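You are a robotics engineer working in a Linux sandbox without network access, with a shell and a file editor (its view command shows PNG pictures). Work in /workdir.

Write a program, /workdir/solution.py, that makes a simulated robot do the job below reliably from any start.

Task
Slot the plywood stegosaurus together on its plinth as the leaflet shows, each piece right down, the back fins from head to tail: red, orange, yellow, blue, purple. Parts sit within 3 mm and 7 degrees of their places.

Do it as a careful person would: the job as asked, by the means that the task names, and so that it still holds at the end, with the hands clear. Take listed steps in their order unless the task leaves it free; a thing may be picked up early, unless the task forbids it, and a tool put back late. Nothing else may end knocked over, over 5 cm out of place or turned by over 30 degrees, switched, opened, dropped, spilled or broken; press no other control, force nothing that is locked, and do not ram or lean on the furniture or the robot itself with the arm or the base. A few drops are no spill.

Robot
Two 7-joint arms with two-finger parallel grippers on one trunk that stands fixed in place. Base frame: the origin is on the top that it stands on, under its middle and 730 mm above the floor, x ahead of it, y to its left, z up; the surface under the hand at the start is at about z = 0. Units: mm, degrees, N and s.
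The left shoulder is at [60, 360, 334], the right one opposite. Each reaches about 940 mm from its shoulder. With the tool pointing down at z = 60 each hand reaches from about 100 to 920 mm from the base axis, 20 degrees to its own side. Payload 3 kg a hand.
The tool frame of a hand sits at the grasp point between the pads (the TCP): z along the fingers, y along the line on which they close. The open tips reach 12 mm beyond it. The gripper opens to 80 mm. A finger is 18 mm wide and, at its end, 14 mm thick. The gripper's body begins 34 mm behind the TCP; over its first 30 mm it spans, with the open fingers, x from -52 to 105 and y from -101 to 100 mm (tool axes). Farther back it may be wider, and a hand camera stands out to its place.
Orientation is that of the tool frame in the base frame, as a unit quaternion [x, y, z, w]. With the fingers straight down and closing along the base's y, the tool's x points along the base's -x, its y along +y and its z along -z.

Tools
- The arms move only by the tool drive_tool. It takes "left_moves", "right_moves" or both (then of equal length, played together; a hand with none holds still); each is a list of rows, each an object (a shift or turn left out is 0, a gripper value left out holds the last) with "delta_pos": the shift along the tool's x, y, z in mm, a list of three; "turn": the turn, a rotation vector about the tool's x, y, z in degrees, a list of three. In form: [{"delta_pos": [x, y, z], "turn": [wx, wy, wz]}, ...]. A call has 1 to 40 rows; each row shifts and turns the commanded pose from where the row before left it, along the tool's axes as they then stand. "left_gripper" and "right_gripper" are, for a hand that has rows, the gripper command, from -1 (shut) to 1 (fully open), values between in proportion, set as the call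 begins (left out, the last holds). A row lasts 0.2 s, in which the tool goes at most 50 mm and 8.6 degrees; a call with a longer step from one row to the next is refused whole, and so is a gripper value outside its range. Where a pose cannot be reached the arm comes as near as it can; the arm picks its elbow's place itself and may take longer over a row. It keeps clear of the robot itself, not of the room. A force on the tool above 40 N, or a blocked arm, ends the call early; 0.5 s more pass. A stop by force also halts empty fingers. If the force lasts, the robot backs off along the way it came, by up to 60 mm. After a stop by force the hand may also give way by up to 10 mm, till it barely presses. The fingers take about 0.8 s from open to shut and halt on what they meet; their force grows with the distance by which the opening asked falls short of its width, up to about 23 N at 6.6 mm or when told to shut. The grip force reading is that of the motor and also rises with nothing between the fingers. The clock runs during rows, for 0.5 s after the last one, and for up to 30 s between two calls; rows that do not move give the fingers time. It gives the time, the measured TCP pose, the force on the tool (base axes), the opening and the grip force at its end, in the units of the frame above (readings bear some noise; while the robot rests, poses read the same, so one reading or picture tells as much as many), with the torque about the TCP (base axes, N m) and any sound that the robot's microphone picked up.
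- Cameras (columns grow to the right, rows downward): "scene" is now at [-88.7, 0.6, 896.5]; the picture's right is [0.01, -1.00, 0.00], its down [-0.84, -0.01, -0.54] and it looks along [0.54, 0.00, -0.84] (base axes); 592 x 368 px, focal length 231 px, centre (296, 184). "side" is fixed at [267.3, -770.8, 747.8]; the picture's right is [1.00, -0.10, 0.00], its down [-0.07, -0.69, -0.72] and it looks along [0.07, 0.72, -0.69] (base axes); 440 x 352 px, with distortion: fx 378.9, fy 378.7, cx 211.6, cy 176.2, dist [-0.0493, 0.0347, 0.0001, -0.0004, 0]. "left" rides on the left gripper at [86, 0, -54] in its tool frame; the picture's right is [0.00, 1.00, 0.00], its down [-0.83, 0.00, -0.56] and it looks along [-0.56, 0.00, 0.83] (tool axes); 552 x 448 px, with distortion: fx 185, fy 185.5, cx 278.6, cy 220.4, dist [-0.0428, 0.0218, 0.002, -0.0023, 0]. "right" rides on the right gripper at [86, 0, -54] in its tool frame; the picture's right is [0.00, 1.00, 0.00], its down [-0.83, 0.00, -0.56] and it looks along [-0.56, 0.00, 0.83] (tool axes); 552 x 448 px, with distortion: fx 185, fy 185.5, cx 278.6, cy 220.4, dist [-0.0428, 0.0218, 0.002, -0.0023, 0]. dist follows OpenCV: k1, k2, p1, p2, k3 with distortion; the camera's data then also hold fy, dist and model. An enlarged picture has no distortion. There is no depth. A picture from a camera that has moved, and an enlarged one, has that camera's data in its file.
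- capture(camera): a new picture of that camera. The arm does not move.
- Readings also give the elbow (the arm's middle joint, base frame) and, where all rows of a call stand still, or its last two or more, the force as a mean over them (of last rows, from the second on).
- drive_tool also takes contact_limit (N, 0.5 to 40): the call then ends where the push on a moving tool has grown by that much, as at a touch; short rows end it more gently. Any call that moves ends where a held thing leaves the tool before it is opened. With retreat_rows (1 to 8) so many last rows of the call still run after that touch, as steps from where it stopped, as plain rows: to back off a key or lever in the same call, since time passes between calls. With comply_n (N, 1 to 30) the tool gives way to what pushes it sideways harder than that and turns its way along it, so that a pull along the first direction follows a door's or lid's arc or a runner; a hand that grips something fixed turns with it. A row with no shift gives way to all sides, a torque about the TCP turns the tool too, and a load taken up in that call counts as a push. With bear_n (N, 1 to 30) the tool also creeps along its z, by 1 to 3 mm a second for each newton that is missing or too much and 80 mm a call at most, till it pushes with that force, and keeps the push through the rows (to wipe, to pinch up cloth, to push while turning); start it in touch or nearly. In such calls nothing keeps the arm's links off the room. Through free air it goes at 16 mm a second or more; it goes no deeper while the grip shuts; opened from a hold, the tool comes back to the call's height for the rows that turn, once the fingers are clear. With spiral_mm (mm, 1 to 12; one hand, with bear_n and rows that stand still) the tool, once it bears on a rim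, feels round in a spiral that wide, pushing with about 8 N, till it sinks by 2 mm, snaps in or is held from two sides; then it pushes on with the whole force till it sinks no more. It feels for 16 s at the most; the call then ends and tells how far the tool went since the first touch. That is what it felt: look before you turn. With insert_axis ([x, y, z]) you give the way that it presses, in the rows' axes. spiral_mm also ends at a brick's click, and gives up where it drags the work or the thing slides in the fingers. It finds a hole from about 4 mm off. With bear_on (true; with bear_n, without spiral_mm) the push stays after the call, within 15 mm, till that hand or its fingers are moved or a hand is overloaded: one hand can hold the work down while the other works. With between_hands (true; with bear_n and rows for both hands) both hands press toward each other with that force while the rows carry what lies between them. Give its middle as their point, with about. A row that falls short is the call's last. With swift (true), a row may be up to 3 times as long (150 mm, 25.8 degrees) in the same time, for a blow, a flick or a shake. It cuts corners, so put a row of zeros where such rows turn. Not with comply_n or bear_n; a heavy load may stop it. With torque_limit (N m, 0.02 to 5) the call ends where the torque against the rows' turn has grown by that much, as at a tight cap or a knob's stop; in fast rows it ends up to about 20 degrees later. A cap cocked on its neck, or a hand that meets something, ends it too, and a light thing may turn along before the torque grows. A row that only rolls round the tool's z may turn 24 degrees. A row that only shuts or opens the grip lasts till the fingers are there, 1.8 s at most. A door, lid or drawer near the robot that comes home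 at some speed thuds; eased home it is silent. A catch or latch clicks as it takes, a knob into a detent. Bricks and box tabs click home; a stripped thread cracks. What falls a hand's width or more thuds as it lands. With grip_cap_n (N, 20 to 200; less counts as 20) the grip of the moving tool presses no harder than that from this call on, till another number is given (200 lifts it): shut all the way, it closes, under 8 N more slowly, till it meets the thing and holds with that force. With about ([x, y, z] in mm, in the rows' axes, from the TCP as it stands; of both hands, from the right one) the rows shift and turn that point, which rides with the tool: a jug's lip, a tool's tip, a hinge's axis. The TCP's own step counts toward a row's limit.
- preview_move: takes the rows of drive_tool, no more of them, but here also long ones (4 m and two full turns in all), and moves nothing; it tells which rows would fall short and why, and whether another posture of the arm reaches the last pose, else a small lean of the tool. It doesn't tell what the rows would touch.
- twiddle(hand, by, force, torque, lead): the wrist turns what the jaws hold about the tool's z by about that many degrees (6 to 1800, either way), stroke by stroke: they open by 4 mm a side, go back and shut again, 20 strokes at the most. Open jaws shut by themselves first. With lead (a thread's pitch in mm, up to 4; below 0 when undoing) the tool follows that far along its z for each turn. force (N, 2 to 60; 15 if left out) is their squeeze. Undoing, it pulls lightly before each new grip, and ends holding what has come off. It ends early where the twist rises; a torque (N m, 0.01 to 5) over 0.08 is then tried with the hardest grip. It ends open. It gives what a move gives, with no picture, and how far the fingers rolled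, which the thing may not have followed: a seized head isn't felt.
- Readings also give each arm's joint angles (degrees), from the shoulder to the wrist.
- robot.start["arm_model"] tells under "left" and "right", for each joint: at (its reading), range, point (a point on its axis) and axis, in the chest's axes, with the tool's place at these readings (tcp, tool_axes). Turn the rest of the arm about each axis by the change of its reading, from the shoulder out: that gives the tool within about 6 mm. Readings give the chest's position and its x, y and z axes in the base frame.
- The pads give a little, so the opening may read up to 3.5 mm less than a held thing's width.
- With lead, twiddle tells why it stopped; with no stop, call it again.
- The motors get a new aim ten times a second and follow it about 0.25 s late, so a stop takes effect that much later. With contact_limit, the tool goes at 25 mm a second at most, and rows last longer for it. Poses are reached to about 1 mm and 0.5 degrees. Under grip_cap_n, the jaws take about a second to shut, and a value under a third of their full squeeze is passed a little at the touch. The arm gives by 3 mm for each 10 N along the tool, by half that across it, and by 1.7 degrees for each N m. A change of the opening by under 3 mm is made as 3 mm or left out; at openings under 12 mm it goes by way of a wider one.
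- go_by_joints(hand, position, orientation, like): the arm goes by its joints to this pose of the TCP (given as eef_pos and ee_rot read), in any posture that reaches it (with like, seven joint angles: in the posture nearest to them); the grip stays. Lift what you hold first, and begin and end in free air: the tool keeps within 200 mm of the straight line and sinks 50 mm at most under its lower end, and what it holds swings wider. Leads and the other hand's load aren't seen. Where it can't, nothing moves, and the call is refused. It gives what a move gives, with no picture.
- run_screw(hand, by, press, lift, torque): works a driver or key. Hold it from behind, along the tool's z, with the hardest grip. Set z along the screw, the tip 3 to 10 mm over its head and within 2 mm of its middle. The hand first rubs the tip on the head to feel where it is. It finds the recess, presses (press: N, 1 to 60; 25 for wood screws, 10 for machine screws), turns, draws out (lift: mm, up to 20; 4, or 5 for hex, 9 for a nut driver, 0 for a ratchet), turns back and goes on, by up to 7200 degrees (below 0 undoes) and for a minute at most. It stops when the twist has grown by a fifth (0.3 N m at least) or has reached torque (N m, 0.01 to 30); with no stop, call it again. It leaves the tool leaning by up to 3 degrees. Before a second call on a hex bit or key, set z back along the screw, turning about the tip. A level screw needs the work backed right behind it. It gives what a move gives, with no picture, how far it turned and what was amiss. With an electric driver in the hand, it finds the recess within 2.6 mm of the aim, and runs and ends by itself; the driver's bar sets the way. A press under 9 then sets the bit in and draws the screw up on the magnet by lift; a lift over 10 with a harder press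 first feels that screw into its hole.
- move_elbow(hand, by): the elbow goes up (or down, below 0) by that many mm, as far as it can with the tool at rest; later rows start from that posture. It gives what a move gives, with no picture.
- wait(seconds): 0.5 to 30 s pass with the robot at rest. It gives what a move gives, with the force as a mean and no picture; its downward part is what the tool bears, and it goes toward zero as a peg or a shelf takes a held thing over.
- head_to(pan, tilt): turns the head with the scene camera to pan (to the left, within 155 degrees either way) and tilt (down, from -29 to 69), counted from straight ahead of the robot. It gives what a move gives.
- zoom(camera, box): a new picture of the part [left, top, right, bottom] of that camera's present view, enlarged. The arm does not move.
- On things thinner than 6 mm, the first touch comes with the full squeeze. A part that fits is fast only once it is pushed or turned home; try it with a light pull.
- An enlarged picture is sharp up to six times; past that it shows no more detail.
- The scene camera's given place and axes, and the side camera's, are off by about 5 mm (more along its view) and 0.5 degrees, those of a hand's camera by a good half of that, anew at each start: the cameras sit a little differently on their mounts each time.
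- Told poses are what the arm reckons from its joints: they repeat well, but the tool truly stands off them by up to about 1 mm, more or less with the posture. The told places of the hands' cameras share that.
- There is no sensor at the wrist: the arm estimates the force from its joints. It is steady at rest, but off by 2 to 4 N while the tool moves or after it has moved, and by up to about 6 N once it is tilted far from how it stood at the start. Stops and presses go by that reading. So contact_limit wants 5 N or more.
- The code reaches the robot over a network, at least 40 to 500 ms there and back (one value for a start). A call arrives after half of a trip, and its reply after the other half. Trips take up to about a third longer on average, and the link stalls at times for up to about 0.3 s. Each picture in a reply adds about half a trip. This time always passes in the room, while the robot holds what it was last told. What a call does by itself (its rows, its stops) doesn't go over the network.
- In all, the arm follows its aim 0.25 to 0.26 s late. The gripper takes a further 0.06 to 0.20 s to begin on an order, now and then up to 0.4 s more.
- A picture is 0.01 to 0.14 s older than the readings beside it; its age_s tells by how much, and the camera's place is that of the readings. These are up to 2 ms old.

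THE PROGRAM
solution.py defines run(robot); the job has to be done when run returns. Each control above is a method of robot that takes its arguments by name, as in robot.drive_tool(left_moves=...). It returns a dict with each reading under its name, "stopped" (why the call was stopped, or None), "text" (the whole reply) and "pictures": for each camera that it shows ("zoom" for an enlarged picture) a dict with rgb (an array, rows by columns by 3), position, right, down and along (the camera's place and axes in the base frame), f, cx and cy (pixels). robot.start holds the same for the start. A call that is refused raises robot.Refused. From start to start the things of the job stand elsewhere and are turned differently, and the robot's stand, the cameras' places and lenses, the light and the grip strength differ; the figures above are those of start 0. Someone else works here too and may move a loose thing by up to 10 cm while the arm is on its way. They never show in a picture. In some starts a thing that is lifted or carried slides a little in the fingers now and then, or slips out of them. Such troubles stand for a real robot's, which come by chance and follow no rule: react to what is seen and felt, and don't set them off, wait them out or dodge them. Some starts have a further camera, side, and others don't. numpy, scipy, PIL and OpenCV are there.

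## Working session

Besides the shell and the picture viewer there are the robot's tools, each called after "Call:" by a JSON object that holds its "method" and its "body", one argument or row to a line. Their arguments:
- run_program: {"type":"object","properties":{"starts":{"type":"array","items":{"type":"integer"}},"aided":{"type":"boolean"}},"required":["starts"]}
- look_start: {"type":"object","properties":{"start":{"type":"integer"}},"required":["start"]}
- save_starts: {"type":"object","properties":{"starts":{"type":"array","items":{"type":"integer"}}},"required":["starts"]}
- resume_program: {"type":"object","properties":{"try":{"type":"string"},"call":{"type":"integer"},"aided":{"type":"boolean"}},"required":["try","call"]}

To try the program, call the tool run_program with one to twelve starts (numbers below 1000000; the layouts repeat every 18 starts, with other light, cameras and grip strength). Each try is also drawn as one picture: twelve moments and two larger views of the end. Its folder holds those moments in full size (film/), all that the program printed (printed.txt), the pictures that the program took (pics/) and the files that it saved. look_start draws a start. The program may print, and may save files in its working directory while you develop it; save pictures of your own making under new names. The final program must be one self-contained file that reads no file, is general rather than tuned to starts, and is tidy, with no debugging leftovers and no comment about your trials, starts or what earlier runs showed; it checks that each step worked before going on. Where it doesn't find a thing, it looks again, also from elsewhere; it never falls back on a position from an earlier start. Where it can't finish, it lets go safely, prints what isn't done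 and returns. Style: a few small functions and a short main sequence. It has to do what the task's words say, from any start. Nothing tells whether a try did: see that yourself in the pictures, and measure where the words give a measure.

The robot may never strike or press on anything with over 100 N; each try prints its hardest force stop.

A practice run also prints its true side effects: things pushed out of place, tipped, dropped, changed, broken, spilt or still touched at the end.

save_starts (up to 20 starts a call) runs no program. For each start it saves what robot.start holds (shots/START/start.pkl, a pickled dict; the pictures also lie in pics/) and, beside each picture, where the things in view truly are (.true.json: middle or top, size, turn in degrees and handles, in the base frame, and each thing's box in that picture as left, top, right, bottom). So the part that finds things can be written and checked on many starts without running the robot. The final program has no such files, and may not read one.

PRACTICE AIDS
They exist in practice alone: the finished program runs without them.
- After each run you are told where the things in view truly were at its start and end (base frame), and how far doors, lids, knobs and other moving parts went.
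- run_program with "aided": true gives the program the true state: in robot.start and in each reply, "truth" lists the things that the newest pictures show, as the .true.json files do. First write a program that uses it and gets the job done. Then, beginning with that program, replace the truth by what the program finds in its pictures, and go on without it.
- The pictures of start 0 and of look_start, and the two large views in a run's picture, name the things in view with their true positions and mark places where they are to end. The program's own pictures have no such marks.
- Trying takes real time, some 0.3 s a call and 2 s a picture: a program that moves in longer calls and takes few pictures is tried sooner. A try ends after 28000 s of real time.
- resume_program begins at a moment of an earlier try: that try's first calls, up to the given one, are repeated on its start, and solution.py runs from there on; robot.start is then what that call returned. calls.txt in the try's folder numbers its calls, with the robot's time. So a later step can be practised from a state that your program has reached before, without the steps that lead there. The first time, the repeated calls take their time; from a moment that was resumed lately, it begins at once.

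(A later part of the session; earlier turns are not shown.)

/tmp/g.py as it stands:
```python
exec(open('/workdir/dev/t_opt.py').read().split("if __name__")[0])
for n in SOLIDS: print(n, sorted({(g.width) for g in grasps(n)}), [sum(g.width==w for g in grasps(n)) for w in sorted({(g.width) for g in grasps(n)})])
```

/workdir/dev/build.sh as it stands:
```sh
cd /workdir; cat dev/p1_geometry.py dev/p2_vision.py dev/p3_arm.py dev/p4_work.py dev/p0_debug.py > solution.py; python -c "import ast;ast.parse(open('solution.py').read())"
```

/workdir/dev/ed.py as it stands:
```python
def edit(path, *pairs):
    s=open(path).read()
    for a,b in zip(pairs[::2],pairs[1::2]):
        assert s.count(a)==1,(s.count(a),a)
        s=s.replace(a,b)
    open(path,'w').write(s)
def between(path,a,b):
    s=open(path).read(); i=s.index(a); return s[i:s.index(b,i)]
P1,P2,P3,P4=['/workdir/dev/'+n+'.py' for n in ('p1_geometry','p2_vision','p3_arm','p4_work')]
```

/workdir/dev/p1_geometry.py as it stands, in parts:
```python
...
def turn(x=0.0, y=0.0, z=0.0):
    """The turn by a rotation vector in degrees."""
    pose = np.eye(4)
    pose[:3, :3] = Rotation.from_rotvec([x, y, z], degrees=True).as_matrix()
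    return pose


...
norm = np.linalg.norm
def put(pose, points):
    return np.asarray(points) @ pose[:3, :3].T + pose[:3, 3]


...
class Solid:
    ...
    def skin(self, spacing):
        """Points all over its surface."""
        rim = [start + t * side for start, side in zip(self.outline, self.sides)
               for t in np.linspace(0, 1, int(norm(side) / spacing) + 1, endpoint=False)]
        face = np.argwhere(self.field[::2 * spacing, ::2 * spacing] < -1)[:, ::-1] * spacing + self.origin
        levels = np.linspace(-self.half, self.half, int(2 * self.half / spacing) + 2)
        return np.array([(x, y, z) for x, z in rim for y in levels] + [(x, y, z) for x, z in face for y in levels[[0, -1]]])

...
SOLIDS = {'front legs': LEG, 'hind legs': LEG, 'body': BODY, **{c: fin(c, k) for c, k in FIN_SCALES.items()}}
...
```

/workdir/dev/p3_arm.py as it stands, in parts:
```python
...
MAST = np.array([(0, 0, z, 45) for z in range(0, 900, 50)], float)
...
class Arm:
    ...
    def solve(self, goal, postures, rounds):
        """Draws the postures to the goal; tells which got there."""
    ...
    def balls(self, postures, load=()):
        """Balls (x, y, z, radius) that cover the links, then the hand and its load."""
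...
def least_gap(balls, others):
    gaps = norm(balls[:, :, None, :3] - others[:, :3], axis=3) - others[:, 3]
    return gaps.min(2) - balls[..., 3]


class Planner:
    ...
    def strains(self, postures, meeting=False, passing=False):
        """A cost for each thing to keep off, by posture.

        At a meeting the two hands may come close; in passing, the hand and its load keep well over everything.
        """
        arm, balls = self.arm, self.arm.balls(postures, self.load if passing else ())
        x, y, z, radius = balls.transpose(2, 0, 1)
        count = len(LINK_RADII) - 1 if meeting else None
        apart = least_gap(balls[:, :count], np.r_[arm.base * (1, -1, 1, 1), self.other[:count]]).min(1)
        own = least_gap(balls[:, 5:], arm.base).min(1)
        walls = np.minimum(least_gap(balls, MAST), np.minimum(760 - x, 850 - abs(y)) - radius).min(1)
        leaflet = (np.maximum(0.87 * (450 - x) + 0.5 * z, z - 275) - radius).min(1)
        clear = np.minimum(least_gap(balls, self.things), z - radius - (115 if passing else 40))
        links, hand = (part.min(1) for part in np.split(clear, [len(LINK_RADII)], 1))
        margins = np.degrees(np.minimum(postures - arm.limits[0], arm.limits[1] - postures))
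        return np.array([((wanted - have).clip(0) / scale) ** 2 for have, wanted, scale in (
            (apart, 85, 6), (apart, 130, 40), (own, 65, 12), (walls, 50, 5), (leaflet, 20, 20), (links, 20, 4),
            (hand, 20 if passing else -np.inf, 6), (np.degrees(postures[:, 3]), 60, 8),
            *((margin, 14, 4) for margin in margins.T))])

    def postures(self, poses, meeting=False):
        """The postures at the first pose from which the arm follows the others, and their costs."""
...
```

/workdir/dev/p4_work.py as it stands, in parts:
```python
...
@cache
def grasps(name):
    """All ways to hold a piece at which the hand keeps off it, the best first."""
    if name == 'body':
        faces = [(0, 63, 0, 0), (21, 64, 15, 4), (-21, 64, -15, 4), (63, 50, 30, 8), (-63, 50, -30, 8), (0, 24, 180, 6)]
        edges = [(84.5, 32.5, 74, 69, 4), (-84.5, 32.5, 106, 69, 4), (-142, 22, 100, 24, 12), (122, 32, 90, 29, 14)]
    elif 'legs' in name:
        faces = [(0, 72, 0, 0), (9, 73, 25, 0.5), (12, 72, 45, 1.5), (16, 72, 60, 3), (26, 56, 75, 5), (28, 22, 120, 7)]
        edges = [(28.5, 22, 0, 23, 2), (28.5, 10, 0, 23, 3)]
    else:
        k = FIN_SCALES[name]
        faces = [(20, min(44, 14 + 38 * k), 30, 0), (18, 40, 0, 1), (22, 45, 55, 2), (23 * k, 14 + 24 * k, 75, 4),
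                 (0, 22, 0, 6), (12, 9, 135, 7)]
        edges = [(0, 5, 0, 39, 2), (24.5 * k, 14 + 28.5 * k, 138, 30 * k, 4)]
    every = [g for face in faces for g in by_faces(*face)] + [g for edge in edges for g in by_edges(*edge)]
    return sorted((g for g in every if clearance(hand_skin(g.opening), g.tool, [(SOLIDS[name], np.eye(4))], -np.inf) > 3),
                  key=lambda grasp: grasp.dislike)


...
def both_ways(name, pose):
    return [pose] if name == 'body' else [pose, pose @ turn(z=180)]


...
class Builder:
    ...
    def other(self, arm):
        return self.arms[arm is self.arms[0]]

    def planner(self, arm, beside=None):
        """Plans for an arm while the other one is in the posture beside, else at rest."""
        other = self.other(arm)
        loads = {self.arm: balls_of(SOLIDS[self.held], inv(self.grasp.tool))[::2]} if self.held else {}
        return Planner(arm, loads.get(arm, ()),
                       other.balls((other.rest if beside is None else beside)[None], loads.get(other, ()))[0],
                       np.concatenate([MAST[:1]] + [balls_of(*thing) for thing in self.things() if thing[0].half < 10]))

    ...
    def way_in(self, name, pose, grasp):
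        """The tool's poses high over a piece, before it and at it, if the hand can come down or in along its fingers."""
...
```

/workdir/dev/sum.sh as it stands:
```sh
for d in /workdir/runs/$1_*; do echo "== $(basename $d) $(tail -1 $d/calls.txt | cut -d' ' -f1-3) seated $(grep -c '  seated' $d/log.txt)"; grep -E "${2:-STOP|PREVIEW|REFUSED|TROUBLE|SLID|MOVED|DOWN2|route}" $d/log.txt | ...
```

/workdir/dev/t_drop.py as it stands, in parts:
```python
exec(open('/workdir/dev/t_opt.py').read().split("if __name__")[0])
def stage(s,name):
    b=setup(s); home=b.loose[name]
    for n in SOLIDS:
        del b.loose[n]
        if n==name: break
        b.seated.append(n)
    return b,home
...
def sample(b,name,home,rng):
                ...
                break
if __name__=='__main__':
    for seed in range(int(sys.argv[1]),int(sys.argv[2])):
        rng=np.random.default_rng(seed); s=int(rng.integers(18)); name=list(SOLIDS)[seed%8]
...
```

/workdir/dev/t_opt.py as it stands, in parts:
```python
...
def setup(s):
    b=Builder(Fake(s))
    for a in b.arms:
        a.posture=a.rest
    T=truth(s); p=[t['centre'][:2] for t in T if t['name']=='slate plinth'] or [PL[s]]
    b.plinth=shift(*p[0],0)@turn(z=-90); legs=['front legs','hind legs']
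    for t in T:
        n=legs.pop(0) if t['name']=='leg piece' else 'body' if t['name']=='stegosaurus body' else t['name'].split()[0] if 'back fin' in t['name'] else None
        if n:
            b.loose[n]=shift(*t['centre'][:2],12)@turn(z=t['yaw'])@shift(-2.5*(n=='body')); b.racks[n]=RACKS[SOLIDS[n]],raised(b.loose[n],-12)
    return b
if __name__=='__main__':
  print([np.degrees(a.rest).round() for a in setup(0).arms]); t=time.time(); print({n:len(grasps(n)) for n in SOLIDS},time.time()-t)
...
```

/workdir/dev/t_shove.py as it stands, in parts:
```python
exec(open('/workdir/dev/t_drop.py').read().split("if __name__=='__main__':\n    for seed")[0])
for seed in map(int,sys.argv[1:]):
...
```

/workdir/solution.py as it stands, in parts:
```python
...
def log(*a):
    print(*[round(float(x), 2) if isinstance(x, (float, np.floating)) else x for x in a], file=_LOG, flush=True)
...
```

```bash
cd /workdir && cat > dev/t_pinch.py <<'E'
exec(open('/workdir/dev/t_opt.py').read().split("if __name__")[0])
def pinches(solid):
    rim = np.unique(solid.skin(1)[:, ::2], axis=0)
    for angle in range(0, 180, 15):
        axes = turn(z=angle)[:2, :2]
        along, across = (rim @ axes).T
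        found=[]
        for middle in np.arange(across.min(), across.max(), 2):
            band = abs(across - middle) < 10
            low, high = along[band].min(), along[band].max()
            ends = [across[band & (abs(along - end) < 0.3)].mean() - middle for end in (low, high)]
            if high - low < 70 and max(np.abs(ends)) < 6 and abs(ends[0]-ends[1]) < 0.2 * (high - low):
                found.append((max(np.abs(ends)), *(axes @ ((low + high) / 2, middle)), angle, high - low))
        found.sort(); out=[]
        for f in found:
            if all(norm(np.subtract(f[1:3],o[1:3]))>12 for o in out): out.append(f)
        yield from out
for n in ('red','orange','yellow','front legs','body'):
    print(n, [tuple(int(round(v)) for v in p) for p in pinches(SOLIDS[n]) if p[1]>=-.5])
E
python dev/t_pinch.py
```

```text
red [(0, 0, 30, 0, 53), (6, 0, 30, 15, 52), (5, 0, 26, 45, 64), (5, 0, 26, 60, 64), (1, 13, 26, 75, 53), (4, 17, 26, 90, 52), (4, 0, 26, 120, 64), (5, 0, 26, 135, 64), (6, 0, 30, 165, 52)]
orange [(0, 0, 34, 0, 66), (1, 15, 30, 75, 63), (5, 19, 30, 90, 60), (4, 9, 22, 105, 48), (3, 4, 46, 150, 63)]
yellow [(0, 0, 25, 90, 50)]
front legs [(0, 0, 73, 90, 51)]
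body []
```

```bash
cd /workdir && cat > /tmp/e.py <<'E'
exec(open('dev/ed.py').read())
edit(P4, "edges = [(0, 5, 0, 39, 2), (24.5 * k, 14 + 28.5 * k, 138, 30 * k, 4)]",
"""tip = np.array([28 * k, 14 + 53.7 * k])
        edges = [(0, 5, 0, 39, 2), (24.5 * k, 14 + 28.5 * k, 138, 30 * k, 4), (0, 14 + 22.4 * k, 0, 76.2 * k, 6),
                 spanning((13, 0), tip, 8), spanning((-19, 0), tip, 10)]""",
"edges = [(28.5, 22, 0, 23, 2), (28.5, 10, 0, 23, 3)]", "edges = [(28.5, 22, 0, 23, 2), (28.5, 10, 0, 23, 3), (0, 74, 90, 50, 8)]",
"@cache\ndef grasps(name):", '''def spanning(a, b, dislike):
    """The pinch from one point of an outline to another."""
    x, z = np.subtract(b, a)
    return *np.add(a, b) / 2, np.degrees(np.arctan2(z, x)), np.hypot(x, z), dislike


@cache
def grasps(name):''')
s=open('dev/t_drop.py').read().replace("for seed in range(int(sys.argv[1]),int(sys.argv[2])):","for seed in (range(int(sys.argv[1]),int(sys.argv[2])) if len(sys.argv)==3 else map(int,sys.argv[1:])):")
open('dev/t_drop.py','w').write(s)
E
python /tmp/e.py && python /tmp/g.py && (timeout 560 python dev/t_drop.py 3 5 6 7 9 11 14 43 48 51 67 68 > /tmp/s0.txt 2>&1 &  timeout 560 python dev/t_drop.py 78 83 87 94 97 99 103 107 115 116 117 126 > /tmp/s1.txt 2>&1; wait); cat /tmp/s0.txt /tmp/s1.txt
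```

```text
front legs [9, 23, 50] [72, 36, 8]
hind legs [9, 23, 50] [72, 36, 8]
body [9, 24, 29, 69] [23, 18, 10, 26]
red [9, 39, 52, 53, 64] [160, 20, 20, 20, 20]
orange [9, 26, 39, 61, 66, 74] [140, 20, 16, 20, 20, 16]
yellow [9, 30, 39, 69] [129, 20, 16, 20]
blue [9, 28, 39, 65, 71] [137, 20, 16, 20, 20]
purple [9, 23, 39, 56, 59, 69] [156, 12, 16, 20, 20, 20]
3 14 red flat30 [255.  61.] [(47.5, 'l', 52)] 1
5 12 yellow flat0 [ 140. -247.] NONE 5
6 8 blue flat0 [   3. -144.] NONE 12
7 17 purple up30 [ 196. -118.] NONE 12
9 7 hind up0 [110. 177.] NONE 18
11 2 red flat0 [ 384. -340.] [(33.1, 'l', 52)] 7
14 2 blue flat30 [336. -36.] NONE 0
43 9 red flat0 [ 196. -283.] NONE 1
48 2 front flat30 [328. -24.] [(62.4, 'l', 50)] 2
51 6 red up24 [ 223. -364.] NONE 1
67 14 red flat0 [ 178. -280.] NONE 5
68 8 orange flat0 [ 178. -248.] NONE 4
78 13 blue flat30 [256. -52.] NONE 0
83 13 red flat0 [ 180. -230.] [(48.2, 'r', 52)] 11
87 11 purple flat30 [333.   2.] NONE 1
94 0 blue flat30 [230. -82.] [(48.5, 'l', 65)] 1
97 2 hind flat30 [303.  63.] [(37.4, 'l', 50)] 3
99 17 red flat0 [ 209. -172.] NONE 1
103 9 purple up0 [278. -92.] NONE 3
107 1 red flat0 [ 197. -310.] [(95.0, 'r', 64)] 16
115 11 red up24 [ 202. -303.] NONE 1
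116 4 orange flat0 [ 295. -292.] NONE 2
117 2 yellow up0 [ 141. -269.] NONE 18
126 5 blue flat30 [231. 136.] NONE 1
```

```bash
cd /workdir && cat > dev/t_why.py <<'E'
exec(open('/workdir/dev/t_drop.py').read().split("if __name__=='__main__':\n    for seed")[0])
N=['apart','apart2','own','walls','leaflet','links','hand','elbow']+[f'j{i}' for i in range(1,8)]
for seed in map(int,sys.argv[1:]):
    rng=np.random.default_rng(seed); s=int(rng.integers(18)); name=list(SOLIDS)[seed%8]
    b,home=stage(s,name); p,kind=sample(b,name,home,rng); b.loose[name]=p; res=[]; n=0
    for g,pose in product(grasps(name),both_ways(name,p)):
        if way:=b.way_in(name,pose,g):
            n+=1
            if n>25: break
            for arm in b.arms:
                pl=b.planner(arm); out=[]
                for q in (way[0],way[2]):
                    f,ok=arm.solve(q,arm.seeds,35)
                    if ok.any():
                        st=pl.strains(f[ok]); i=st.sum(0).argmin(); out.append((st.sum(0)[i],{N[j]:int(st[j,i]) for j in range(len(N)) if st[j,i]>8}))
                    else: out.append((1e4,'unreach'))
                res.append((max(o[0] for o in out),arm.hand[0],g.width,out[0][1],out[1][1]))
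    res.sort(key=lambda r:r[0]); print(seed,name,kind,put(p,SOLIDS[name].middle)[:2].round(),'ways',n)
    for h in 'lr':
        for r in [r for r in res if r[1]==h][:1]: print('    ',int(r[0]),*r[1:])
E
python dev/t_why.py 68 67 5 117 6 9 43 99 116 51 115 7
```

```text
68 orange flat0 [ 178. -248.] ways 16
     283 l 61 {'apart': 171, 'apart2': 9} {'apart': 271, 'apart2': 12}
     46 r 61 {'own': 23, 'j4': 10} {'own': 43}
67 red flat0 [ 178. -280.] ways 18
     202 l 64 {'apart': 192, 'apart2': 10} {'apart': 181, 'apart2': 9}
     55 r 64 {'own': 26, 'j2': 9, 'j4': 10} {'own': 48}
5 yellow flat0 [ 140. -247.] ways 26
     125 l 39 {'apart': 24, 'walls': 97} {'apart': 74, 'walls': 16}
     98 r 39 {'walls': 97} {'walls': 16}
117 yellow up0 [ 141. -269.] ways 26
     148 l 9 {'apart': 135, 'apart2': 8} {'apart': 138, 'apart2': 8}
     24 r 9 {'own': 17} {'own': 17}
6 blue flat0 [   3. -144.] ways 26
     97 l 39 {'apart': 70} {'apart': 44, 'walls': 48}
     58 r 39 {'j4': 8} {'walls': 52}
9 hind legs up0 [110. 177.] ways 26
     155 l 9 {'walls': 144} {'walls': 146}
     105 r 9 {'apart': 97} {'apart': 88}
43 red flat0 [ 196. -283.] ways 2
     576 l 52 {'apart': 463, 'apart2': 18} {'apart': 508, 'apart2': 20, 'walls': 47}
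     10000 r 52 unreach unreach
99 red flat0 [ 209. -172.] ways 2
     334 l 39 {'apart': 114, 'walls': 202, 'j7': 10} {'apart': 51, 'walls': 212, 'j7': 10}
     10000 r 39 unreach {}
116 orange flat0 [ 295. -292.] ways 7
     70 l 26 {'apart': 65} {'apart': 59}
     16 r 74 {} {}
51 red up24 [ 223. -364.] ways 0
115 red up24 [ 202. -303.] ways 0
7 purple up30 [ 196. -118.] ways 26
     38 l 9 {'walls': 29, 'j7': 8} {'walls': 25, 'j7': 9}
     18 r 9 {} {'j4': 8}
```

```bash
cd /workdir && cat > /tmp/e.py <<'E'
exec(open('dev/ed.py').read())
edit(P3, "apart = least_gap(balls[:, :count], np.r_[arm.base * (1, -1, 1, 1), self.other[:count]]).min(1)\n",
"apart = least_gap(balls[:, :count], self.other[:count]).min(1)\n        trunk = least_gap(balls, np.r_[arm.base * (1, -1, 1, 1), MAST]).min(1)\n",
"walls = np.minimum(least_gap(balls, MAST), np.minimum(760 - x, 850 - abs(y)) - radius).min(1)", "walls = (np.minimum(760 - x, 850 - abs(y)) - radius).min(1)",
"""            (apart, 85, 6), (apart, 130, 40), (own, 65, 12), (walls, 50, 5), (leaflet, 20, 20), (links, 20, 4),
            (hand, 20 if passing else -np.inf, 6), (np.degrees(postures[:, 3]), 60, 8),""",
"""            (apart, 85, 6), (apart, 130, 40), (trunk, 75, 10), (own, 65, 12), (walls, 50, 5), (leaflet, 20, 20),
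            (links, 20, 4), (hand, 20 if passing else -np.inf, 6), (np.degrees(postures[:, 3]), 60, 8),""")
E
python /tmp/e.py && sed -i "s/'apart2','own'/'apart2','trunk','own'/" dev/t_why.py && (timeout 560 python dev/t_drop.py 5 6 7 9 43 51 67 68 > /tmp/s0.txt 2>&1 &  timeout 560 python dev/t_drop.py 99 103 107 115 116 117 126 > /tmp/s1.txt 2>&1; wait); cat /tmp/s0.txt /tmp/s1.txt; python dev/t_opt.py 0 4 8 12
```

```text
5 12 yellow flat0 [ 140. -247.] [(86.6, 'l', 39)] 5
6 8 blue flat0 [   3. -144.] [(111.4, 'l', 71)] 12
7 17 purple up30 [ 196. -118.] [(102.0, 'l', 9)] 9
9 7 hind up0 [110. 177.] [(50.7, 'r', 9)] 23
43 9 red flat0 [ 196. -283.] NONE 1
51 6 red up24 [ 223. -364.] NONE 1
67 14 red flat0 [ 178. -280.] [(120.4, 'l', 52)] 5
68 8 orange flat0 [ 178. -248.] NONE 4
99 17 red flat0 [ 209. -172.] NONE 1
103 9 purple up0 [278. -92.] [(101.4, 'r', 9)] 3
107 1 red flat0 [ 197. -310.] [(61.6, 'l', 52)] 13
115 11 red up24 [ 202. -303.] NONE 0
116 4 orange flat0 [ 295. -292.] [(68.8, 'l', 26)] 2
117 2 yellow up0 [ 141. -269.] [(39.7, 'l', 9)] 16
126 5 blue flat30 [231. 136.] NONE 1
[array([-44., -31.,  -0., 148.,  -0.,  63., -44.]), array([-44., -31.,  -0., 148.,  -0.,  63., -44.])]
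{'front legs': 116, 'hind legs': 116, 'body': 77, 'red': 240, 'orange': 232, 'yellow': 185, 'blue': 213, 'purple': 244} 0.6640799045562744
0  |fro 1.5r 9,73,25 4s |hin 0.0r 0,72,-0 1s |bod 1.8r 0,63,-0 1s |red 0.0r 20,41,30 2s |ora 0.0r 20,44,30 2s |yel 0.0r 20,44,30 1s |blu 0.0r 20,44,30 1s |pur 13.6r 22,45,55 22s
4  |fro 1.5l 12,72,45 5s |hin 1.1r 0,72,-0 1s |bod 2.4r 0,63,-15 1s |red 0.0r 20,41,30 2s |ora 0.0r 20,44,30 1s |yel 0.0r 20,44,30 2s |blu 0.0r 20,44,30 2s |pur 18.5r 22,45,55 12s
8  |fro 1.5l 12,72,45 4s |hin 1.7r 0,72,-0 1s |bod 4.9r 0,63,-0 2s |red 2.0l 18,40,-0 2s |ora 0.0l 20,44,30 2s |yel 1.0l 18,40,-0 1s |blu 6.3r 18,40,-15 7s |pur 2.2r 22,45,55 6s
12  |fro 1.5l 12,72,45 3s |hin 1.5l 12,72,45 3s |bod 2.6l 0,63,-0 1s |red 8.7l 18,40,-15 14s |ora 2.5r 20,44,45 3s |yel 1.5r 20,44,45 4s |blu 7.1l 18,40,-0 10s |pur 3.0r 22,45,55 6s
```

```bash
cd /workdir && cat > dev/inj.sh <<'E'
cd /workdir; sh dev/build.sh && cat dev/p5_inject.py >> solution.py && echo "$1" >> solution.py && python -c "import solution" && rm -f log.txt; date
E
sh dev/inj.sh "MODES=['lift']; CHANCE={'*':.7}; FACE=0"
```

```text
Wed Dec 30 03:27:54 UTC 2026
```

Call:
{"method": "run_program", "body": {
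  "starts": [206,207,208,209],
  "aided": true
}}

```text
start 206: the program ran to its end; ended at 1693 s after 1189 calls; force stops 0; side effects: none; picture: runs/029_start206/film.png
truly, at the start (base frame, mm): leg piece middle [257.0, 372.0, 62.0], turned 21.0 degrees; leg piece middle [277.0, 320.0, 62.0], turned 21.0 degrees; stegosaurus body middle [446.0, -44.0, 57.0], turned -102.0 degrees; red back fin middle [252.0, -175.0, 38.0], turned 26.0 degrees; orange back fin middle [311.0, -294.0, 42.0], turned 26.0 degrees; yellow back fin middle [272.0, -215.0, 46.0], turned 26.0 degrees; blue back fin middle [233.0, -136.0, 44.0], turned 26.0 degrees; purple back fin middle [291.0, -254.0, 40.0], turned 26.0 degrees; stegosaurus leaflet middle [558.0, 365.0, 133.0], turned -92.0 degrees; body rack middle [447.0, -41.0, 12.0], turned -12.0 degrees; fin rack middle [272.0, -215.0, 12.0], turned -64.0 degrees; slate plinth middle [290.0, 50.0, 15.0], turned -90.0 degrees
truly, at the end (base frame, mm): leg piece middle [290.0, 0.0, 66.0], turned 0.0 degrees; leg piece middle [290.0, 100.0, 66.0], turned 180.0 degrees; stegosaurus body middle [290.0, 47.0, 120.0], turned -90.0 degrees; red back fin middle [290.0, 134.0, 136.0], turned 0.0 degrees; orange back fin middle [290.0, 92.0, 159.0], turned 0.0 degrees; yellow back fin middle [290.0, 50.0, 169.0], turned 0.0 degrees; blue back fin middle [306.0, -112.0, 5.0], turned -131.0 degrees; purple back fin middle [291.0, -253.0, 40.0], turned 26.0 degrees; letter p type block middle [340.0, -730.0, 12.0], turned -90.0 degrees; letter o type block middle [240.0, -730.0, 12.0], turned -90.0 degrees; letter d type block middle [340.0, -805.0, 12.0], turned -90.0 degrees; star type block middle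 [240.0, -805.0, 12.0], turned -90.0 degrees; star type block middle [140.0, -730.0, 12.0], turned -90.0 degrees; letter n type block middle [340.0, -880.0, 12.0], turned -90.0 degrees; letter t type block middle [140.0, -805.0, 12.0], turned -90.0 degrees; stegosaurus leaflet middle [558.0, 365.0, 133.0], turned -92.0 degrees
LOST hind legs [268. 377. 179.]
LOST body [446. -41. 206.]
LOST red [ 237. -183.  183.]
LOST orange [ 329. -285.  147.]
LOST yellow [ 287. -205.  170.]
LOST blue [ 217. -142.  220.]
Giving up: no hand gets at it
Not seated: blue, purple

start 207: the program ran to its end; ended at 1470 s after 1072 calls; force stops 0; side effects: none; picture: runs/029_start207/film.png
truly, at the start (base frame, mm): leg piece middle [325.0, 344.0, 62.0], turned 1.0 degrees; leg piece middle [326.0, 288.0, 62.0], turned 1.0 degrees; stegosaurus body middle [419.0, 57.0, 57.0], turned -82.0 degrees; red back fin middle [249.0, -233.0, 38.0], turned 13.0 degrees; orange back fin middle [279.0, -362.0, 42.0], turned 13.0 degrees; yellow back fin middle [259.0, -276.0, 46.0], turned 13.0 degrees; blue back fin middle [239.0, -191.0, 44.0], turned 13.0 degrees; purple back fin middle [269.0, -319.0, 40.0], turned 13.0 degrees; stegosaurus leaflet middle [581.0, 277.0, 133.0], turned -91.0 degrees; body rack middle [419.0, 59.0, 12.0], turned 8.0 degrees; leg rack middle [325.0, 316.0, 12.0], turned -89.0 degrees; slate plinth middle [290.0, 50.0, 15.0], turned -90.0 degrees; fin rack middle [259.0, -276.0, 12.0], turned -77.0 degrees
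truly, at the end (base frame, mm): leg piece middle [291.0, 100.0, 66.0], turned 180.0 degrees; leg piece middle [290.0, 0.0, 66.0], turned 0.0 degrees; stegosaurus body middle [290.0, 47.0, 120.0], turned -91.0 degrees; red back fin middle [291.0, 134.0, 136.0], turned 179.0 degrees; orange back fin middle [291.0, 92.0, 159.0], turned -1.0 degrees; yellow back fin middle [290.0, 50.0, 169.0], turned -1.0 degrees; blue back fin middle [290.0, 8.0, 161.0], turned -1.0 degrees; purple back fin middle [289.0, -34.0, 138.0], turned -180.0 degrees; letter p type block middle [340.0, -730.0, 12.0], turned -90.0 degrees; letter o type block middle [240.0, -730.0, 12.0], turned -90.0 degrees; letter d type block middle [340.0, -805.0, 12.0], turned -90.0 degrees; star type block middle [240.0, -805.0, 12.0], turned -90.0 degrees; star type block middle [140.0, -730.0, 12.0], turned -90.0 degrees; letter n type block middle [340.0, -880.0, 12.0], turned -90.0 degrees; letter t type block middle [140.0, -805.0, 12.0], turned -90.0 degrees; letter u type block middle [240.0, -880.0, 12.0], turned -90.0 degrees
LOST body [419.  59. 172.]
LOST red [ 270. -226.  216.]
LOST orange [ 300. -358.  224.]
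LOST yellow [ 279. -270.  170.]
LOST blue [ 222. -193.  237.]
LOST purple [ 290. -315.  255.]
The stegosaurus is built.

start 208: the program ran to its end; ended at 776 s after 578 calls; force stops 0; side effects: none; picture: runs/029_start208/film.png
truly, at the start (base frame, mm): leg piece middle [181.0, 146.0, 62.0], turned -30.0 degrees; leg piece middle [154.0, 98.0, 62.0], turned -30.0 degrees; stegosaurus body middle [431.0, -216.0, 57.0], turned -89.0 degrees; red back fin middle [264.0, -373.0, 38.0], turned -2.0 degrees; orange back fin middle [260.0, -505.0, 42.0], turned -2.0 degrees; yellow back fin middle [263.0, -417.0, 46.0], turned -2.0 degrees; blue back fin middle [265.0, -329.0, 44.0], turned -2.0 degrees; purple back fin middle [261.0, -461.0, 40.0], turned -2.0 degrees; fin rack middle [263.0, -417.0, 12.0], turned -92.0 degrees; stegosaurus leaflet middle [580.0, 179.0, 133.0], turned -95.0 degrees; body rack middle [431.0, -213.0, 12.0], turned 1.0 degrees; slate plinth middle [290.0, -150.0, 15.0], turned -90.0 degrees
truly, at the end (base frame, mm): leg piece middle [290.0, -200.0, 66.0], turned 0.0 degrees; leg piece middle [290.0, -100.0, 66.0], turned 0.0 degrees; stegosaurus body middle [290.0, -152.0, 120.0], turned -91.0 degrees; red back fin middle [291.0, -65.0, 136.0], turned -1.0 degrees; orange back fin middle [291.0, -108.0, 159.0], turned -1.0 degrees; yellow back fin middle [290.0, -149.0, 169.0], turned -1.0 degrees; blue back fin middle [290.0, -192.0, 161.0], turned -1.0 degrees; purple back fin middle [289.0, -233.0, 138.0], turned -1.0 degrees; fin rack middle [263.0, -417.0, 12.0], turned -92.0 degrees
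LOST hind legs [188. 142. 183.]
LOST yellow [ 283. -417.  166.]
The stegosaurus is built.

start 209: the program ran to its end; ended at 1625 s after 1149 calls; force stops 0; side effects: none; picture: runs/029_start209/film.png
truly, at the start (base frame, mm): leg piece middle [186.0, 231.0, 62.0], turned 7.0 degrees; leg piece middle [192.0, 175.0, 62.0], turned 7.0 degrees; stegosaurus body middle [431.0, 53.0, 57.0], turned -92.0 degrees; red back fin middle [208.0, -274.0, 38.0], turned 6.0 degrees; orange back fin middle [223.0, -405.0, 42.0], turned 6.0 degrees; yellow back fin middle [213.0, -317.0, 46.0], turned 6.0 degrees; blue back fin middle [203.0, -230.0, 44.0], turned 6.0 degrees; purple back fin middle [218.0, -361.0, 40.0], turned 6.0 degrees; stegosaurus leaflet middle [596.0, 297.0, 133.0], turned -94.0 degrees; fin rack middle [213.0, -317.0, 12.0], turned -84.0 degrees; body rack middle [431.0, 55.0, 12.0], turned -2.0 degrees; slate plinth middle [290.0, 0.0, 15.0], turned -90.0 degrees
truly, at the end (base frame, mm): leg piece middle [289.0, -50.0, 66.0], turned 180.0 degrees; leg piece middle [290.0, 50.0, 66.0], turned 0.0 degrees; stegosaurus body middle [289.0, -3.0, 120.0], turned -90.0 degrees; red back fin middle [290.0, 83.0, 136.0], turned -1.0 degrees; orange back fin middle [290.0, 41.0, 159.0], turned 0.0 degrees; yellow back fin middle [289.0, -1.0, 169.0], turned 180.0 degrees; blue back fin middle [289.0, -43.0, 161.0], turned 0.0 degrees; purple back fin middle [289.0, -84.0, 138.0], turned 180.0 degrees; letter p type block middle [340.0, -780.0, 12.0], turned -90.0 degrees; letter o type block middle [240.0, -780.0, 12.0], turned -90.0 degrees; letter d type block middle [340.0, -855.0, 12.0], turned -90.0 degrees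; star type block middle [140.0, -780.0, 12.0], turned -90.0 degrees; star type block middle [240.0, -855.0, 12.0], turned -90.0 degrees; letter t type block middle [140.0, -855.0, 12.0], turned -90.0 degrees
LOST front legs [200. 175. 200.]
LOST hind legs [197. 232. 199.]
LOST body [431.  54. 185.]
LOST red [ 228. -272.  236.]
LOST orange [ 242. -402.  167.]
LOST yellow [ 232. -314.  260.]
LOST purple [ 239. -357.  181.]
The stegosaurus is built.
```

```bash
cd /workdir; sh dev/sum.sh 029 'INJECT|STOP|TROUBLE|route|SHOVE|shoved|TUMBLE|PASSES|SET DOWN|AMISS' 150 | grep -v 'injected drop'
```

```text
== 029_start206 1188 1692.7 s seated 6
INJECT hind legs lift [267.8 376.8 179.5]
INJECT body lift [445.9 -40.7 206.3]
INJECT red lift [ 237.1 -182.7  183.6]
INJECT orange lift [ 328.7 -284.7  147.1]
INJECT yellow lift [ 286.5 -205.3  170. ]
TROUBLE yellow it is not where it was seen [ 305.9 -195.6  264.7] 79.8
  TUMBLE [ 302.49 -204.65   48.32  178.89   72.1  -116.79] [ 316.42 -175.6    37.91] 0.98
PASSES yellow [0.0, 1.5, 1.5, 1.5, 2.0] [0.1, 0.1, 0.2, 0.2, 0.2, 0.2]
INJECT blue lift [ 217.1 -142.1  219.5]
  TUMBLE [283.39 -91.45   5.29  89.85   0.43  49.29] [ 307.62 -112.3     5.37] 0.91
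TROUBLE blue no hand gets at it [295.6 -48.4 246.5] 80.0
  TUMBLE [283.27 -91.62   4.79  89.75   0.49  49.2 ] [ 307.47 -112.51    4.93] 0.88
TROUBLE blue no hand gets at it [293.4 -55.3 246.2] 80.0
  TUMBLE [283.03 -90.86   4.47  88.93   0.36  49.06] [ 307.18 -111.8     5.07] 0.89
TROUBLE blue no hand gets at it [271.2 -40.7 244.2] 80.0
  TUMBLE [ 283.03  -90.98    4.79  -89.31   -0.35 -130.93] [ 307.19 -111.93    5.18] 0.87
TROUBLE blue no hand gets at it [270.9 -40.5 244.7] 80.0
  TUMBLE [282.97 -90.93   5.03  89.32   0.22  49.11] [ 307.14 -111.86    5.41] 0.9
TROUBLE blue no hand gets at it [271.6 -39.8 244.4] 80.0
  TUMBLE [282.9  -90.96   4.87  89.67  -0.33  49.27] [ 307.13 -111.82    5.06] 0.87
TROUBLE blue no hand gets at it [271.6 -39.6 244.5] 80.0
  TUMBLE [ 283.03  -90.96    5.28  -89.41   -0.28 -130.96] [ 307.18 -111.92    5.6 ] 0.88
TROUBLE blue no hand gets at it [270.9 -40.1 244.5] 80.0
  TUMBLE [ 283.44  -91.51    5.12  -89.79   -0.51 -130.73] [ 307.67 -112.37    5.23] 0.88
TROUBLE blue no hand gets at it [292.3 -55.  246.6] 80.0
  TUMBLE [282.95 -90.95   5.3   89.48   0.13  49.09] [ 307.11 -111.88    5.59] 0.89
TROUBLE blue no hand gets at it [271.1 -40.3 244.8] 80.0
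  TUMBLE [283.06 -90.97   5.15  89.48   0.09  49.15] [ 307.24 -111.88    5.44] 0.87
TROUBLE blue no hand gets at it [270.4 -40.4 244.9] 80.0
  TUMBLE [283.42 -91.43   5.55  90.01   0.45  49.14] [ 307.6  -112.34    5.54] 0.91
TROUBLE blue no hand gets at it [295.9 -51.9 246.4] 80.0
  TUMBLE [283.45 -91.46   5.25  89.83   0.2   49.16] [ 307.64 -112.37    5.34] 0.9
TROUBLE blue no hand gets at it [295.6 -52.6 246.3] 80.0
  TUMBLE [ 282.96  -90.88    5.34  -89.35   -0.22 -131.02] [ 307.08 -111.86    5.7 ] 0.87
TROUBLE blue no hand gets at it [265.1 -43.4 244.7] 80.0
  TUMBLE [283.03 -91.02   4.84  89.22   0.21  49.01] [ 307.16 -111.99    5.27] 0.87
TROUBLE blue no hand gets at it [270.7 -40.  244.9] 80.0
  TUMBLE [283.46 -91.49   5.7   89.95   0.36  49.18] [ 307.65 -112.38    5.73] 0.89
TROUBLE blue no hand gets at it [295.5 -51.9 246.5] 80.0
  TUMBLE [ 283.34  -91.47    5.61  -90.13   -0.43 -130.88] [ 307.51 -112.39    5.54] 0.89
TROUBLE blue no hand gets at it [295.8 -52.5 246.9] 80.0
  TUMBLE [ 283.06  -90.87    4.95  -89.31   -0.16 -131.  ] [ 307.18 -111.84    5.34] 0.87
TROUBLE blue no hand gets at it [264.9 -43.6 244.9] 80.0
  TUMBLE [ 283.05  -90.84    5.6   -89.75   -0.14 -130.91] [ 307.21 -111.78    5.74] 0.87
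TROUBLE blue no hand gets at it [271.2 -40.  244.6] 80.0
  TUMBLE [ 283.03  -90.93    4.73  -89.21    0.18 -130.93] [ 307.18 -111.87    5.17] 0.88
TROUBLE blue no hand gets at it [270.9 -42.9 244.8] 80.0
== 029_start207 1071 1470.3 s seated 14
INJECT body lift [418.4  59.2 171.3]
INJECT red lift [ 269.5 -226.4  216.5]
TROUBLE red it is not where it was seen [ 357.5 -248.6  236.2] 80.0
  TUMBLE [ 343.25 -251.03   52.19 -179.95   -0.08   12.02] [ 343.28 -251.     26.39] 1.0
PASSES red [0.0, 0.0, 1.0, 1.0, 1.5] [0.1, 0.1, 0.1, 0.1, 0.1, 0.1]
INJECT orange lift [ 299.7 -358.1  224.2]
  TUMBLE [ 282.69 -341.86   72.47  -90.36   -0.65   16.3 ] [ 274.25 -312.98   72.28] 0.96
PASSES orange [0.0, 0.0, 1.0, 1.0, 1.5] [0.1, 0.1, 0.2, 0.2, 0.2, 0.2]
INJECT yellow lift [ 279.2 -270.4  170.6]
TROUBLE yellow it is not where it was seen [ 280.1 -271.   263.2] 80.0
INJECT blue lift [ 222.3 -193.7  238.7]
  TUMBLE [ 331.32 -136.8     5.01  -89.98   -0.25 -146.77] [ 348.84 -163.54    5.02] 0.96
PASSES blue [0.0, 1.5, 1.5, 1.5, 2.0] [0.0, 0.1, 0.2, 0.2, 0.3, 0.3]
INJECT purple lift [ 289.3 -314.8  255.5]
  TUMBLE [ 357.39 -235.39    5.64  -89.98   -0.04 -161.49] [ 366.18 -261.63    5.65] 1.0
TROUBLE purple no hand gets at it [ 325.6 -195.   245. ] 79.8
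  TUMBLE [ 357.46 -235.39    5.57  -89.92    0.22 -161.52] [ 366.23 -261.64    5.61] 1.0
TROUBLE purple no hand gets at it [ 321.5 -196.5  244.7] 79.8
  TUMBLE [ 357.81 -235.5     5.49  -90.61    0.23 -161.6 ] [ 366.55 -261.75    5.2 ] 1.0
PASSES purple [2.0, 3.0, 3.5, 4.5, 6.4] [2.0, 2.0, 2.1, 2.1, 2.1, 2.1]
== 029_start208 578 776.3 s seated 14
INJECT hind legs lift [188.2 141.8 183. ]
INJECT yellow lift [ 282.9 -416.9  165.8]
== 029_start209 1149 1625.3 s seated 14
INJECT front legs lift [200.9 175.3 200. ]
INJECT hind legs lift [197.3 232.5 199.1]
  TUMBLE [187.46 232.42  22.33  27.73   0.34   6.88] [190.48 209.58  66.15] 0.99
INJECT body lift [431.   54.2 185.2]
    STOP left stopped in row 4 (left hand): the held thing left the tool; the commanded pose is now the measured one [ 228.1 -272.   169.6] 0.0 [ 0.9 
TROUBLE red it slipped out of the fingers [ 228.6 -271.5  236.4] 0.0
    STOP right stopped in row 4 (right hand): the held thing left the tool; the commanded pose is now the measured one [ 241.9 -402.7   72.7] 0.0 [-0.
INJECT orange lift [ 242.  -402.   167.7]
INJECT yellow lift [ 231.5 -314.5  260.6]
  TUMBLE [ 212.96 -316.18   22.25  -19.73    2.04 -174.29] [ 212.97 -327.66   54.1 ] 0.99
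PASSES yellow [2.0, 3.5, 7.0, 8.5, 10.0] [2.0, 2.0, 2.0, 2.1, 2.2, 2.2]
TROUBLE yellow it does not go into its slot [310.6   1.  210.9] 9.0
INJECT purple lift [ 238.6 -357.2  181.5]
  TUMBLE [ 219.51 -389.02   29.55  -89.98    0.42 -169.98] [ 224.32 -416.27   29.56] 0.94
PASSES purple [2.0, 26.5, 27.0, 27.0, 27.0] [2.0, 2.0, 2.0, 2.1, 2.1, 2.1]
```

```bash
cd /workdir && awk '/INJECT purple/{f=1} f' runs/029_start207/log.txt | grep -v '(k' | cut -c1-190 | head -40; echo; awk '/INJECT yellow/{f=1} f' runs/029_start209/log.txt | grep -v '(k' | cut -c1-150 | awk '/PASSES/{f=1} f' | head -75
```

```text
INJECT purple lift [ 289.3 -314.8  255.5]
TROUBLE purple injected drop [ 289.5 -314.8  255.2] 0.0
travel right [ 413.5  -244.8   246.27] cost 0.09 [ 13.   1.   1. 130.   9.  88.  10.]
  hints [(0.89, array([ 364., -255.])), (0.76, array([ 368., -270.]))]
travel right [ 456.5  -184.8   245.12] cost 0.23 [ 14.  -2.   7. 133.   8.  69.  17.]
  TUMBLE [ 357.39 -235.39    5.64  -89.98   -0.04 -161.49] [ 366.18 -261.63    5.65] 1.0
  seat [289.28  50.12   0.28   0.07  -0.08 -90.  ] 0.0
  sits purple [ -76.93  227.75 -132.84  -89.21  -14.6    14.46]
options purple 0 []
TROUBLE purple no hand gets at it [ 325.6 -195.   245. ] 79.8
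travel right [ 449.39 -165.39  245.12] cost 0.27 [ 14.  -2.   9. 132.   9.  69.  19.]
  hints [(0.96, array([ 360., -256.])), (0.95, array([ 363., -250.]))]
travel right [ 452.39 -186.39  245.12] cost 0.29 [ 13.  -3.   8. 133.   8.  69.  17.]
  TUMBLE [ 357.46 -235.39    5.57  -89.92    0.22 -161.52] [ 366.23 -261.64    5.61] 1.0
  seat [289.28  50.12   0.28   0.07  -0.08 -90.  ] 0.0
  sits purple [ -76.98  227.76 -132.89  -89.2   -14.37   14.65]
options purple 0 []
TROUBLE purple no hand gets at it [ 321.5 -196.5  244.7] 79.8
travel right [ 449.46 -165.39  245.12] cost 0.27 [ 13.  -2.  11. 132.   9.  69.  19.]
  hints [(0.96, array([ 357., -256.])), (0.96, array([ 363., -250.]))]
travel right [ 481.46 -186.39  246.27] cost 0.34 [ 12.  14.   6. 113.  10.  92.  15.]
  TUMBLE [ 357.81 -235.5     5.49  -90.61    0.23 -161.6 ] [ 366.55 -261.75    5.2 ] 1.0
  seat [289.28  50.12   0.28   0.07  -0.08 -90.  ] 0.0
  sits purple [ -77.3   227.87 -133.3   -89.89  -14.41   14.53]
options purple 4 [(35.5, 'r', 69), (36.0, 'l', 69), (60.5, 'r', 69), (61.1, 'l', 69)]
travel right [ 365.3  -262.94  246.69] cost 0.59 [ 81. -72. -63. 160. -59.  81.  81.]
  chose right [ 357.81 -235.5     5.49  -90.61    0.23 -161.6 ] [  1.28  -8.8   27.67 -90.    36.23   0.  ] 69 [-0.03 -0.68 60.  ]
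  measure [ 357.06 -235.21    5.18  -90.1    -0.11 -161.62] 0.99 [ 0.62  0.32 -0.51  0.51  0.02 -0.34]
  measure [ 356.24 -235.22    5.17  -90.02    0.08 -161.58] 1.0 [ 0.78  0.01 -0.25  0.08 -0.04  0.19]
  gripped 67.4 69 [-0.7  0.4  0.8] [-0.04 -0.32  1.56 -0.06 -0.04  0.13]
    kept 1.0 173.28 best 1.0 173.33 [-0.02  0.03  0.01  0.02  0.01  0.02]
  hold [-0.3   0.01  0.1   0.02  0.06  0.26] 1.0 67.4
PASSES purple [2.0, 3.0, 3.5, 4.5, 6.4] [2.0, 2.0, 2.1, 2.1, 2.1, 2.1]
travel right [330.     0.   324.95] cost 0.0 [121. -83. -86. 144.  -9.  48.  -5.]
    kept 0.97 194.2 best 0.97 195.62 [ 0.01 -0.   -0.    0.01 -0.   -0.01]
  hold [-0.06  0.01  0.05  0.02 -0.02  0.01] 0.97 67.4
travel left [424.23 109.64 359.21] cost 0.0 [ -42.    5.   53.  125.   55.  103. -150.]
  meet [ 307.05   -6.03  341.41 -158.55   47.75 -120.73] [-22.   0.  45. 180. -55.  -0.] 9
  taker sees [ 0.22  0.92  1.22 -0.03 -0.06 -0.29] 0.7
  taker sees [-0.18  0.04  0.18  0.04  0.01  0.08] 0.78

PASSES yellow [2.0, 3.5, 7.0, 8.5, 10.0] [2.0, 2.0, 2.0, 2.1, 2.2, 2.2]
travel right [330.   0. 300.] cost 0.0 [118. -74. -84. 152. -32.  36.  72.]
    kept 0.95 69.3 best 0.95 69.3 [-0.  0.  0. -0.  0. -0.]
  hold [-0.23  0.13  0.24 -0.16  0.01 -0.1 ] 0.95 29.6
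travel left [395.68 127.33 370.87] cost 0.0 [  8. -18.   4. 140.  54.  86.  44.]
  meet [ 341.05   17.4   259.71    8.56   -0.66 -124.35] [-22.   0.  45. 180. -55.  -0.] 9
  taker sees [-2.07 -0.17  0.21 -0.25  0.57  0.02] 0.83
  taker sees [-0.09 -0.14 -0.15 -0.04 -0.07  0.02] 0.85
  gripped 9.0 9 [ 1.  -1.5 -1. ] [-0.08 -0.25  0.4  -0.15 -0.14 -0.01]
travel right [ 330. -620.  340.] cost 0.0 [-44. -31.  -0. 148.  -0.  63. -44.]
    kept 0.97 114.35 best 0.97 114.35 [ 0.  0.  0. -0. -0. -0.]
  hold [-0.07 -0.02 -0.14  0.11 -0.06  0.16] 0.97 9.0
travel left [311.06  -0.33 264.24] cost 0.0 [ 23.  12.  18. 119.  30.  95.  32.]
    kept 0.7 105.19 best 0.57 105.81 [-1.56  0.04  0.29  0.05  1.44  0.02]
  hold [-0.37  0.01  0.87 -0.03  1.46  0.07] 0.57 9.0
  seat [289.45   1.09   0.45  -0.15   0.18 -89.63] 0.96
    kept 0.57 104.88 best 0.57 107.79 [-3.2  -0.07  1.05 -0.07  2.93  0.03]
  SLID [-1.15 -0.06  2.04  0.07  2.92  0.12] 0.57 9.0
  seat [290.07   0.94   0.33  -0.06   0.22 -89.63] 0.98
  down 16.26 [-0.2 -1.5  2.7]
  DOWN2 16.06 [-1.4 -1.6  1. ]
travel right [ 290.88 -329.46  369.63] cost 0.02 [ -30.  -64.   12.  161.   33.   93. -117.]
  FACE [ 0.07  1.16 -2.32  0.41 -4.48  0.13] 0.79
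travel right [ 330. -620.  340.] cost 0.0 [-44. -31.  -0. 148.  -0.  63. -44.]
    kept 0.57 104.29 best 0.57 110.07 [ 3.3  -0.06 -0.88 -0.08 -3.15 -0.07]
  SLID [ 2.8  -1.08 -2.38 -0.38 -3.1  -0.18] 0.57 9.0
  seat [289.66   0.79   0.56  -0.08   0.2  -89.65] 0.98
  down 13.64 [-1.7 -2.7  1.5]
  DOWN2 13.24 [ 0.  -2.6  2.1]
    kept 0.56 105.48 best 0.57 108.12 [-6.61 -0.02  2.    0.    6.3   0.06]
  SLID [-2.43 -0.08  4.49 -0.1   6.34  0.03] 0.57 9.0
  seat [290.04   0.49   0.44  -0.08   0.18 -89.65] 0.98
  down 16.24 [-0.6 -2.9  0.7]
  DOWN2 15.84 [ 0.2 -1.1  0.4]
    kept 0.57 108.02 best 0.57 108.02 [ 0.  0. -0. -0. -0. -0.]
  hold [-0.09 -0.01  0.14  0.01 -0.01  0.02] 0.57 9.0
  seat [289.94   0.33   0.42  -0.09   0.2  -89.68] 0.96
  down 16.11 [ 0.  -0.8  1.8]
  DOWN2 15.61 [-0.9 -1.6  1.3]
    kept 0.57 106.74 best 0.57 106.74 [-0. -0.  0.  0. -0. -0.]
  hold [-0.08  0.04  0.12 -0.04 -0.01 -0.  ] 0.57 9.0
  seat [289.85   0.95   0.38  -0.05   0.24 -89.7 ] 0.96
  down 16.17 [-1.1 -2.9  2.6]
  DOWN2 15.97 [-1.4 -3.4  1. ]
    kept 0.57 106.34 best 0.57 106.34 [-0.  0.  0. -0.  0. -0.]
  hold [-0.07 -0.02  0.04 -0.01 -0.04 -0.07] 0.57 9.0
  seat [289.5    0.57   0.32  -0.1    0.2  -89.71] 0.96
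  down 15.63 [-1.1 -2.7  0.2]
  DOWN2 5.43 [-1.1 -2.4  1.7]
    kept 0.57 105.02 best 0.57 105.02 [ 0. -0.  0. -0.  0. -0.]
  hold [ 0.04  0.01 -0.03  0.02 -0.04  0.01] 0.57 9.0
  seat [290.16   0.8    0.48  -0.05   0.21 -89.82] 0.96
  down 16.1 [-0.4 -1.7  2.4]
  DOWN2 15.8 [ 1.4 -2.5  3.5]
    kept 0.57 108.46 best 0.57 108.61 [ 0.2  -0.   -0.06 -0.   -0.19  0.01]
  hold [-0.04 -0.02  0.01  0.03 -0.21  0.04] 0.57 9.0
  seat [289.64   0.6    0.5   -0.07   0.2  -89.84] 0.96
  down 15.93 [-0.5 -2.   1.4]
  DOWN2 15.83 [ 0.2 -2.7  1.2]
TROUBLE yellow it does not go into its slot [310.6   1.  210.9] 9.0
travel left [309.69  -0.36 261.22] cost 0.0 [ 21.  14.  20. 118.  30.  96.  32.]
    kept 0.57 109.11 best 0.57 109.11 [-0.  0.  0. -0. -0.  0.]
  hold [-0.13  0.04  0.1  -0.05 -0.1  -0.12] 0.57 9.0
  seat [289.22   1.     0.48  -0.15   0.19 -89.88] 0.99
    kept 0.57 106.28 best 0.57 107.36 [ 0.67 -0.03 -0.24 -0.03 -0.65 -0.  ]
  hold [ 0.38 -0.02 -0.59  0.02 -0.74  0.09] 0.57 9.0
  seat [289.35   0.62   0.45  -0.03   0.2  -89.87] 0.98
  down 15.69 [-1.3 -2.8  2.5]
  DOWN2 15.49 [-1.1 -0.8  1.5]
travel right [ 289.58 -329.72  369.85] cost 0.03 [ -30.  -64.   11.  161.   33.   93. -117.]
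  FACE [-0.07  0.93 -1.26  0.31 -3.95  0.12] 0.81
travel right [ 330. -620.  340.] cost 0.0 [-44. -31.  -0. 148.  -0.  63. -44.]
    kept 0.56 105.16 best 0.57 109.39 [ 3.39 -0.01 -0.52 -0.01 -3.27  0.01]
  SLID [ 2.21 -0.94 -2.71 -0.32 -3.23 -0.09] 0.57 9.0
  seat [289.24   0.59   0.58  -0.07   0.21 -89.89] 0.98
```

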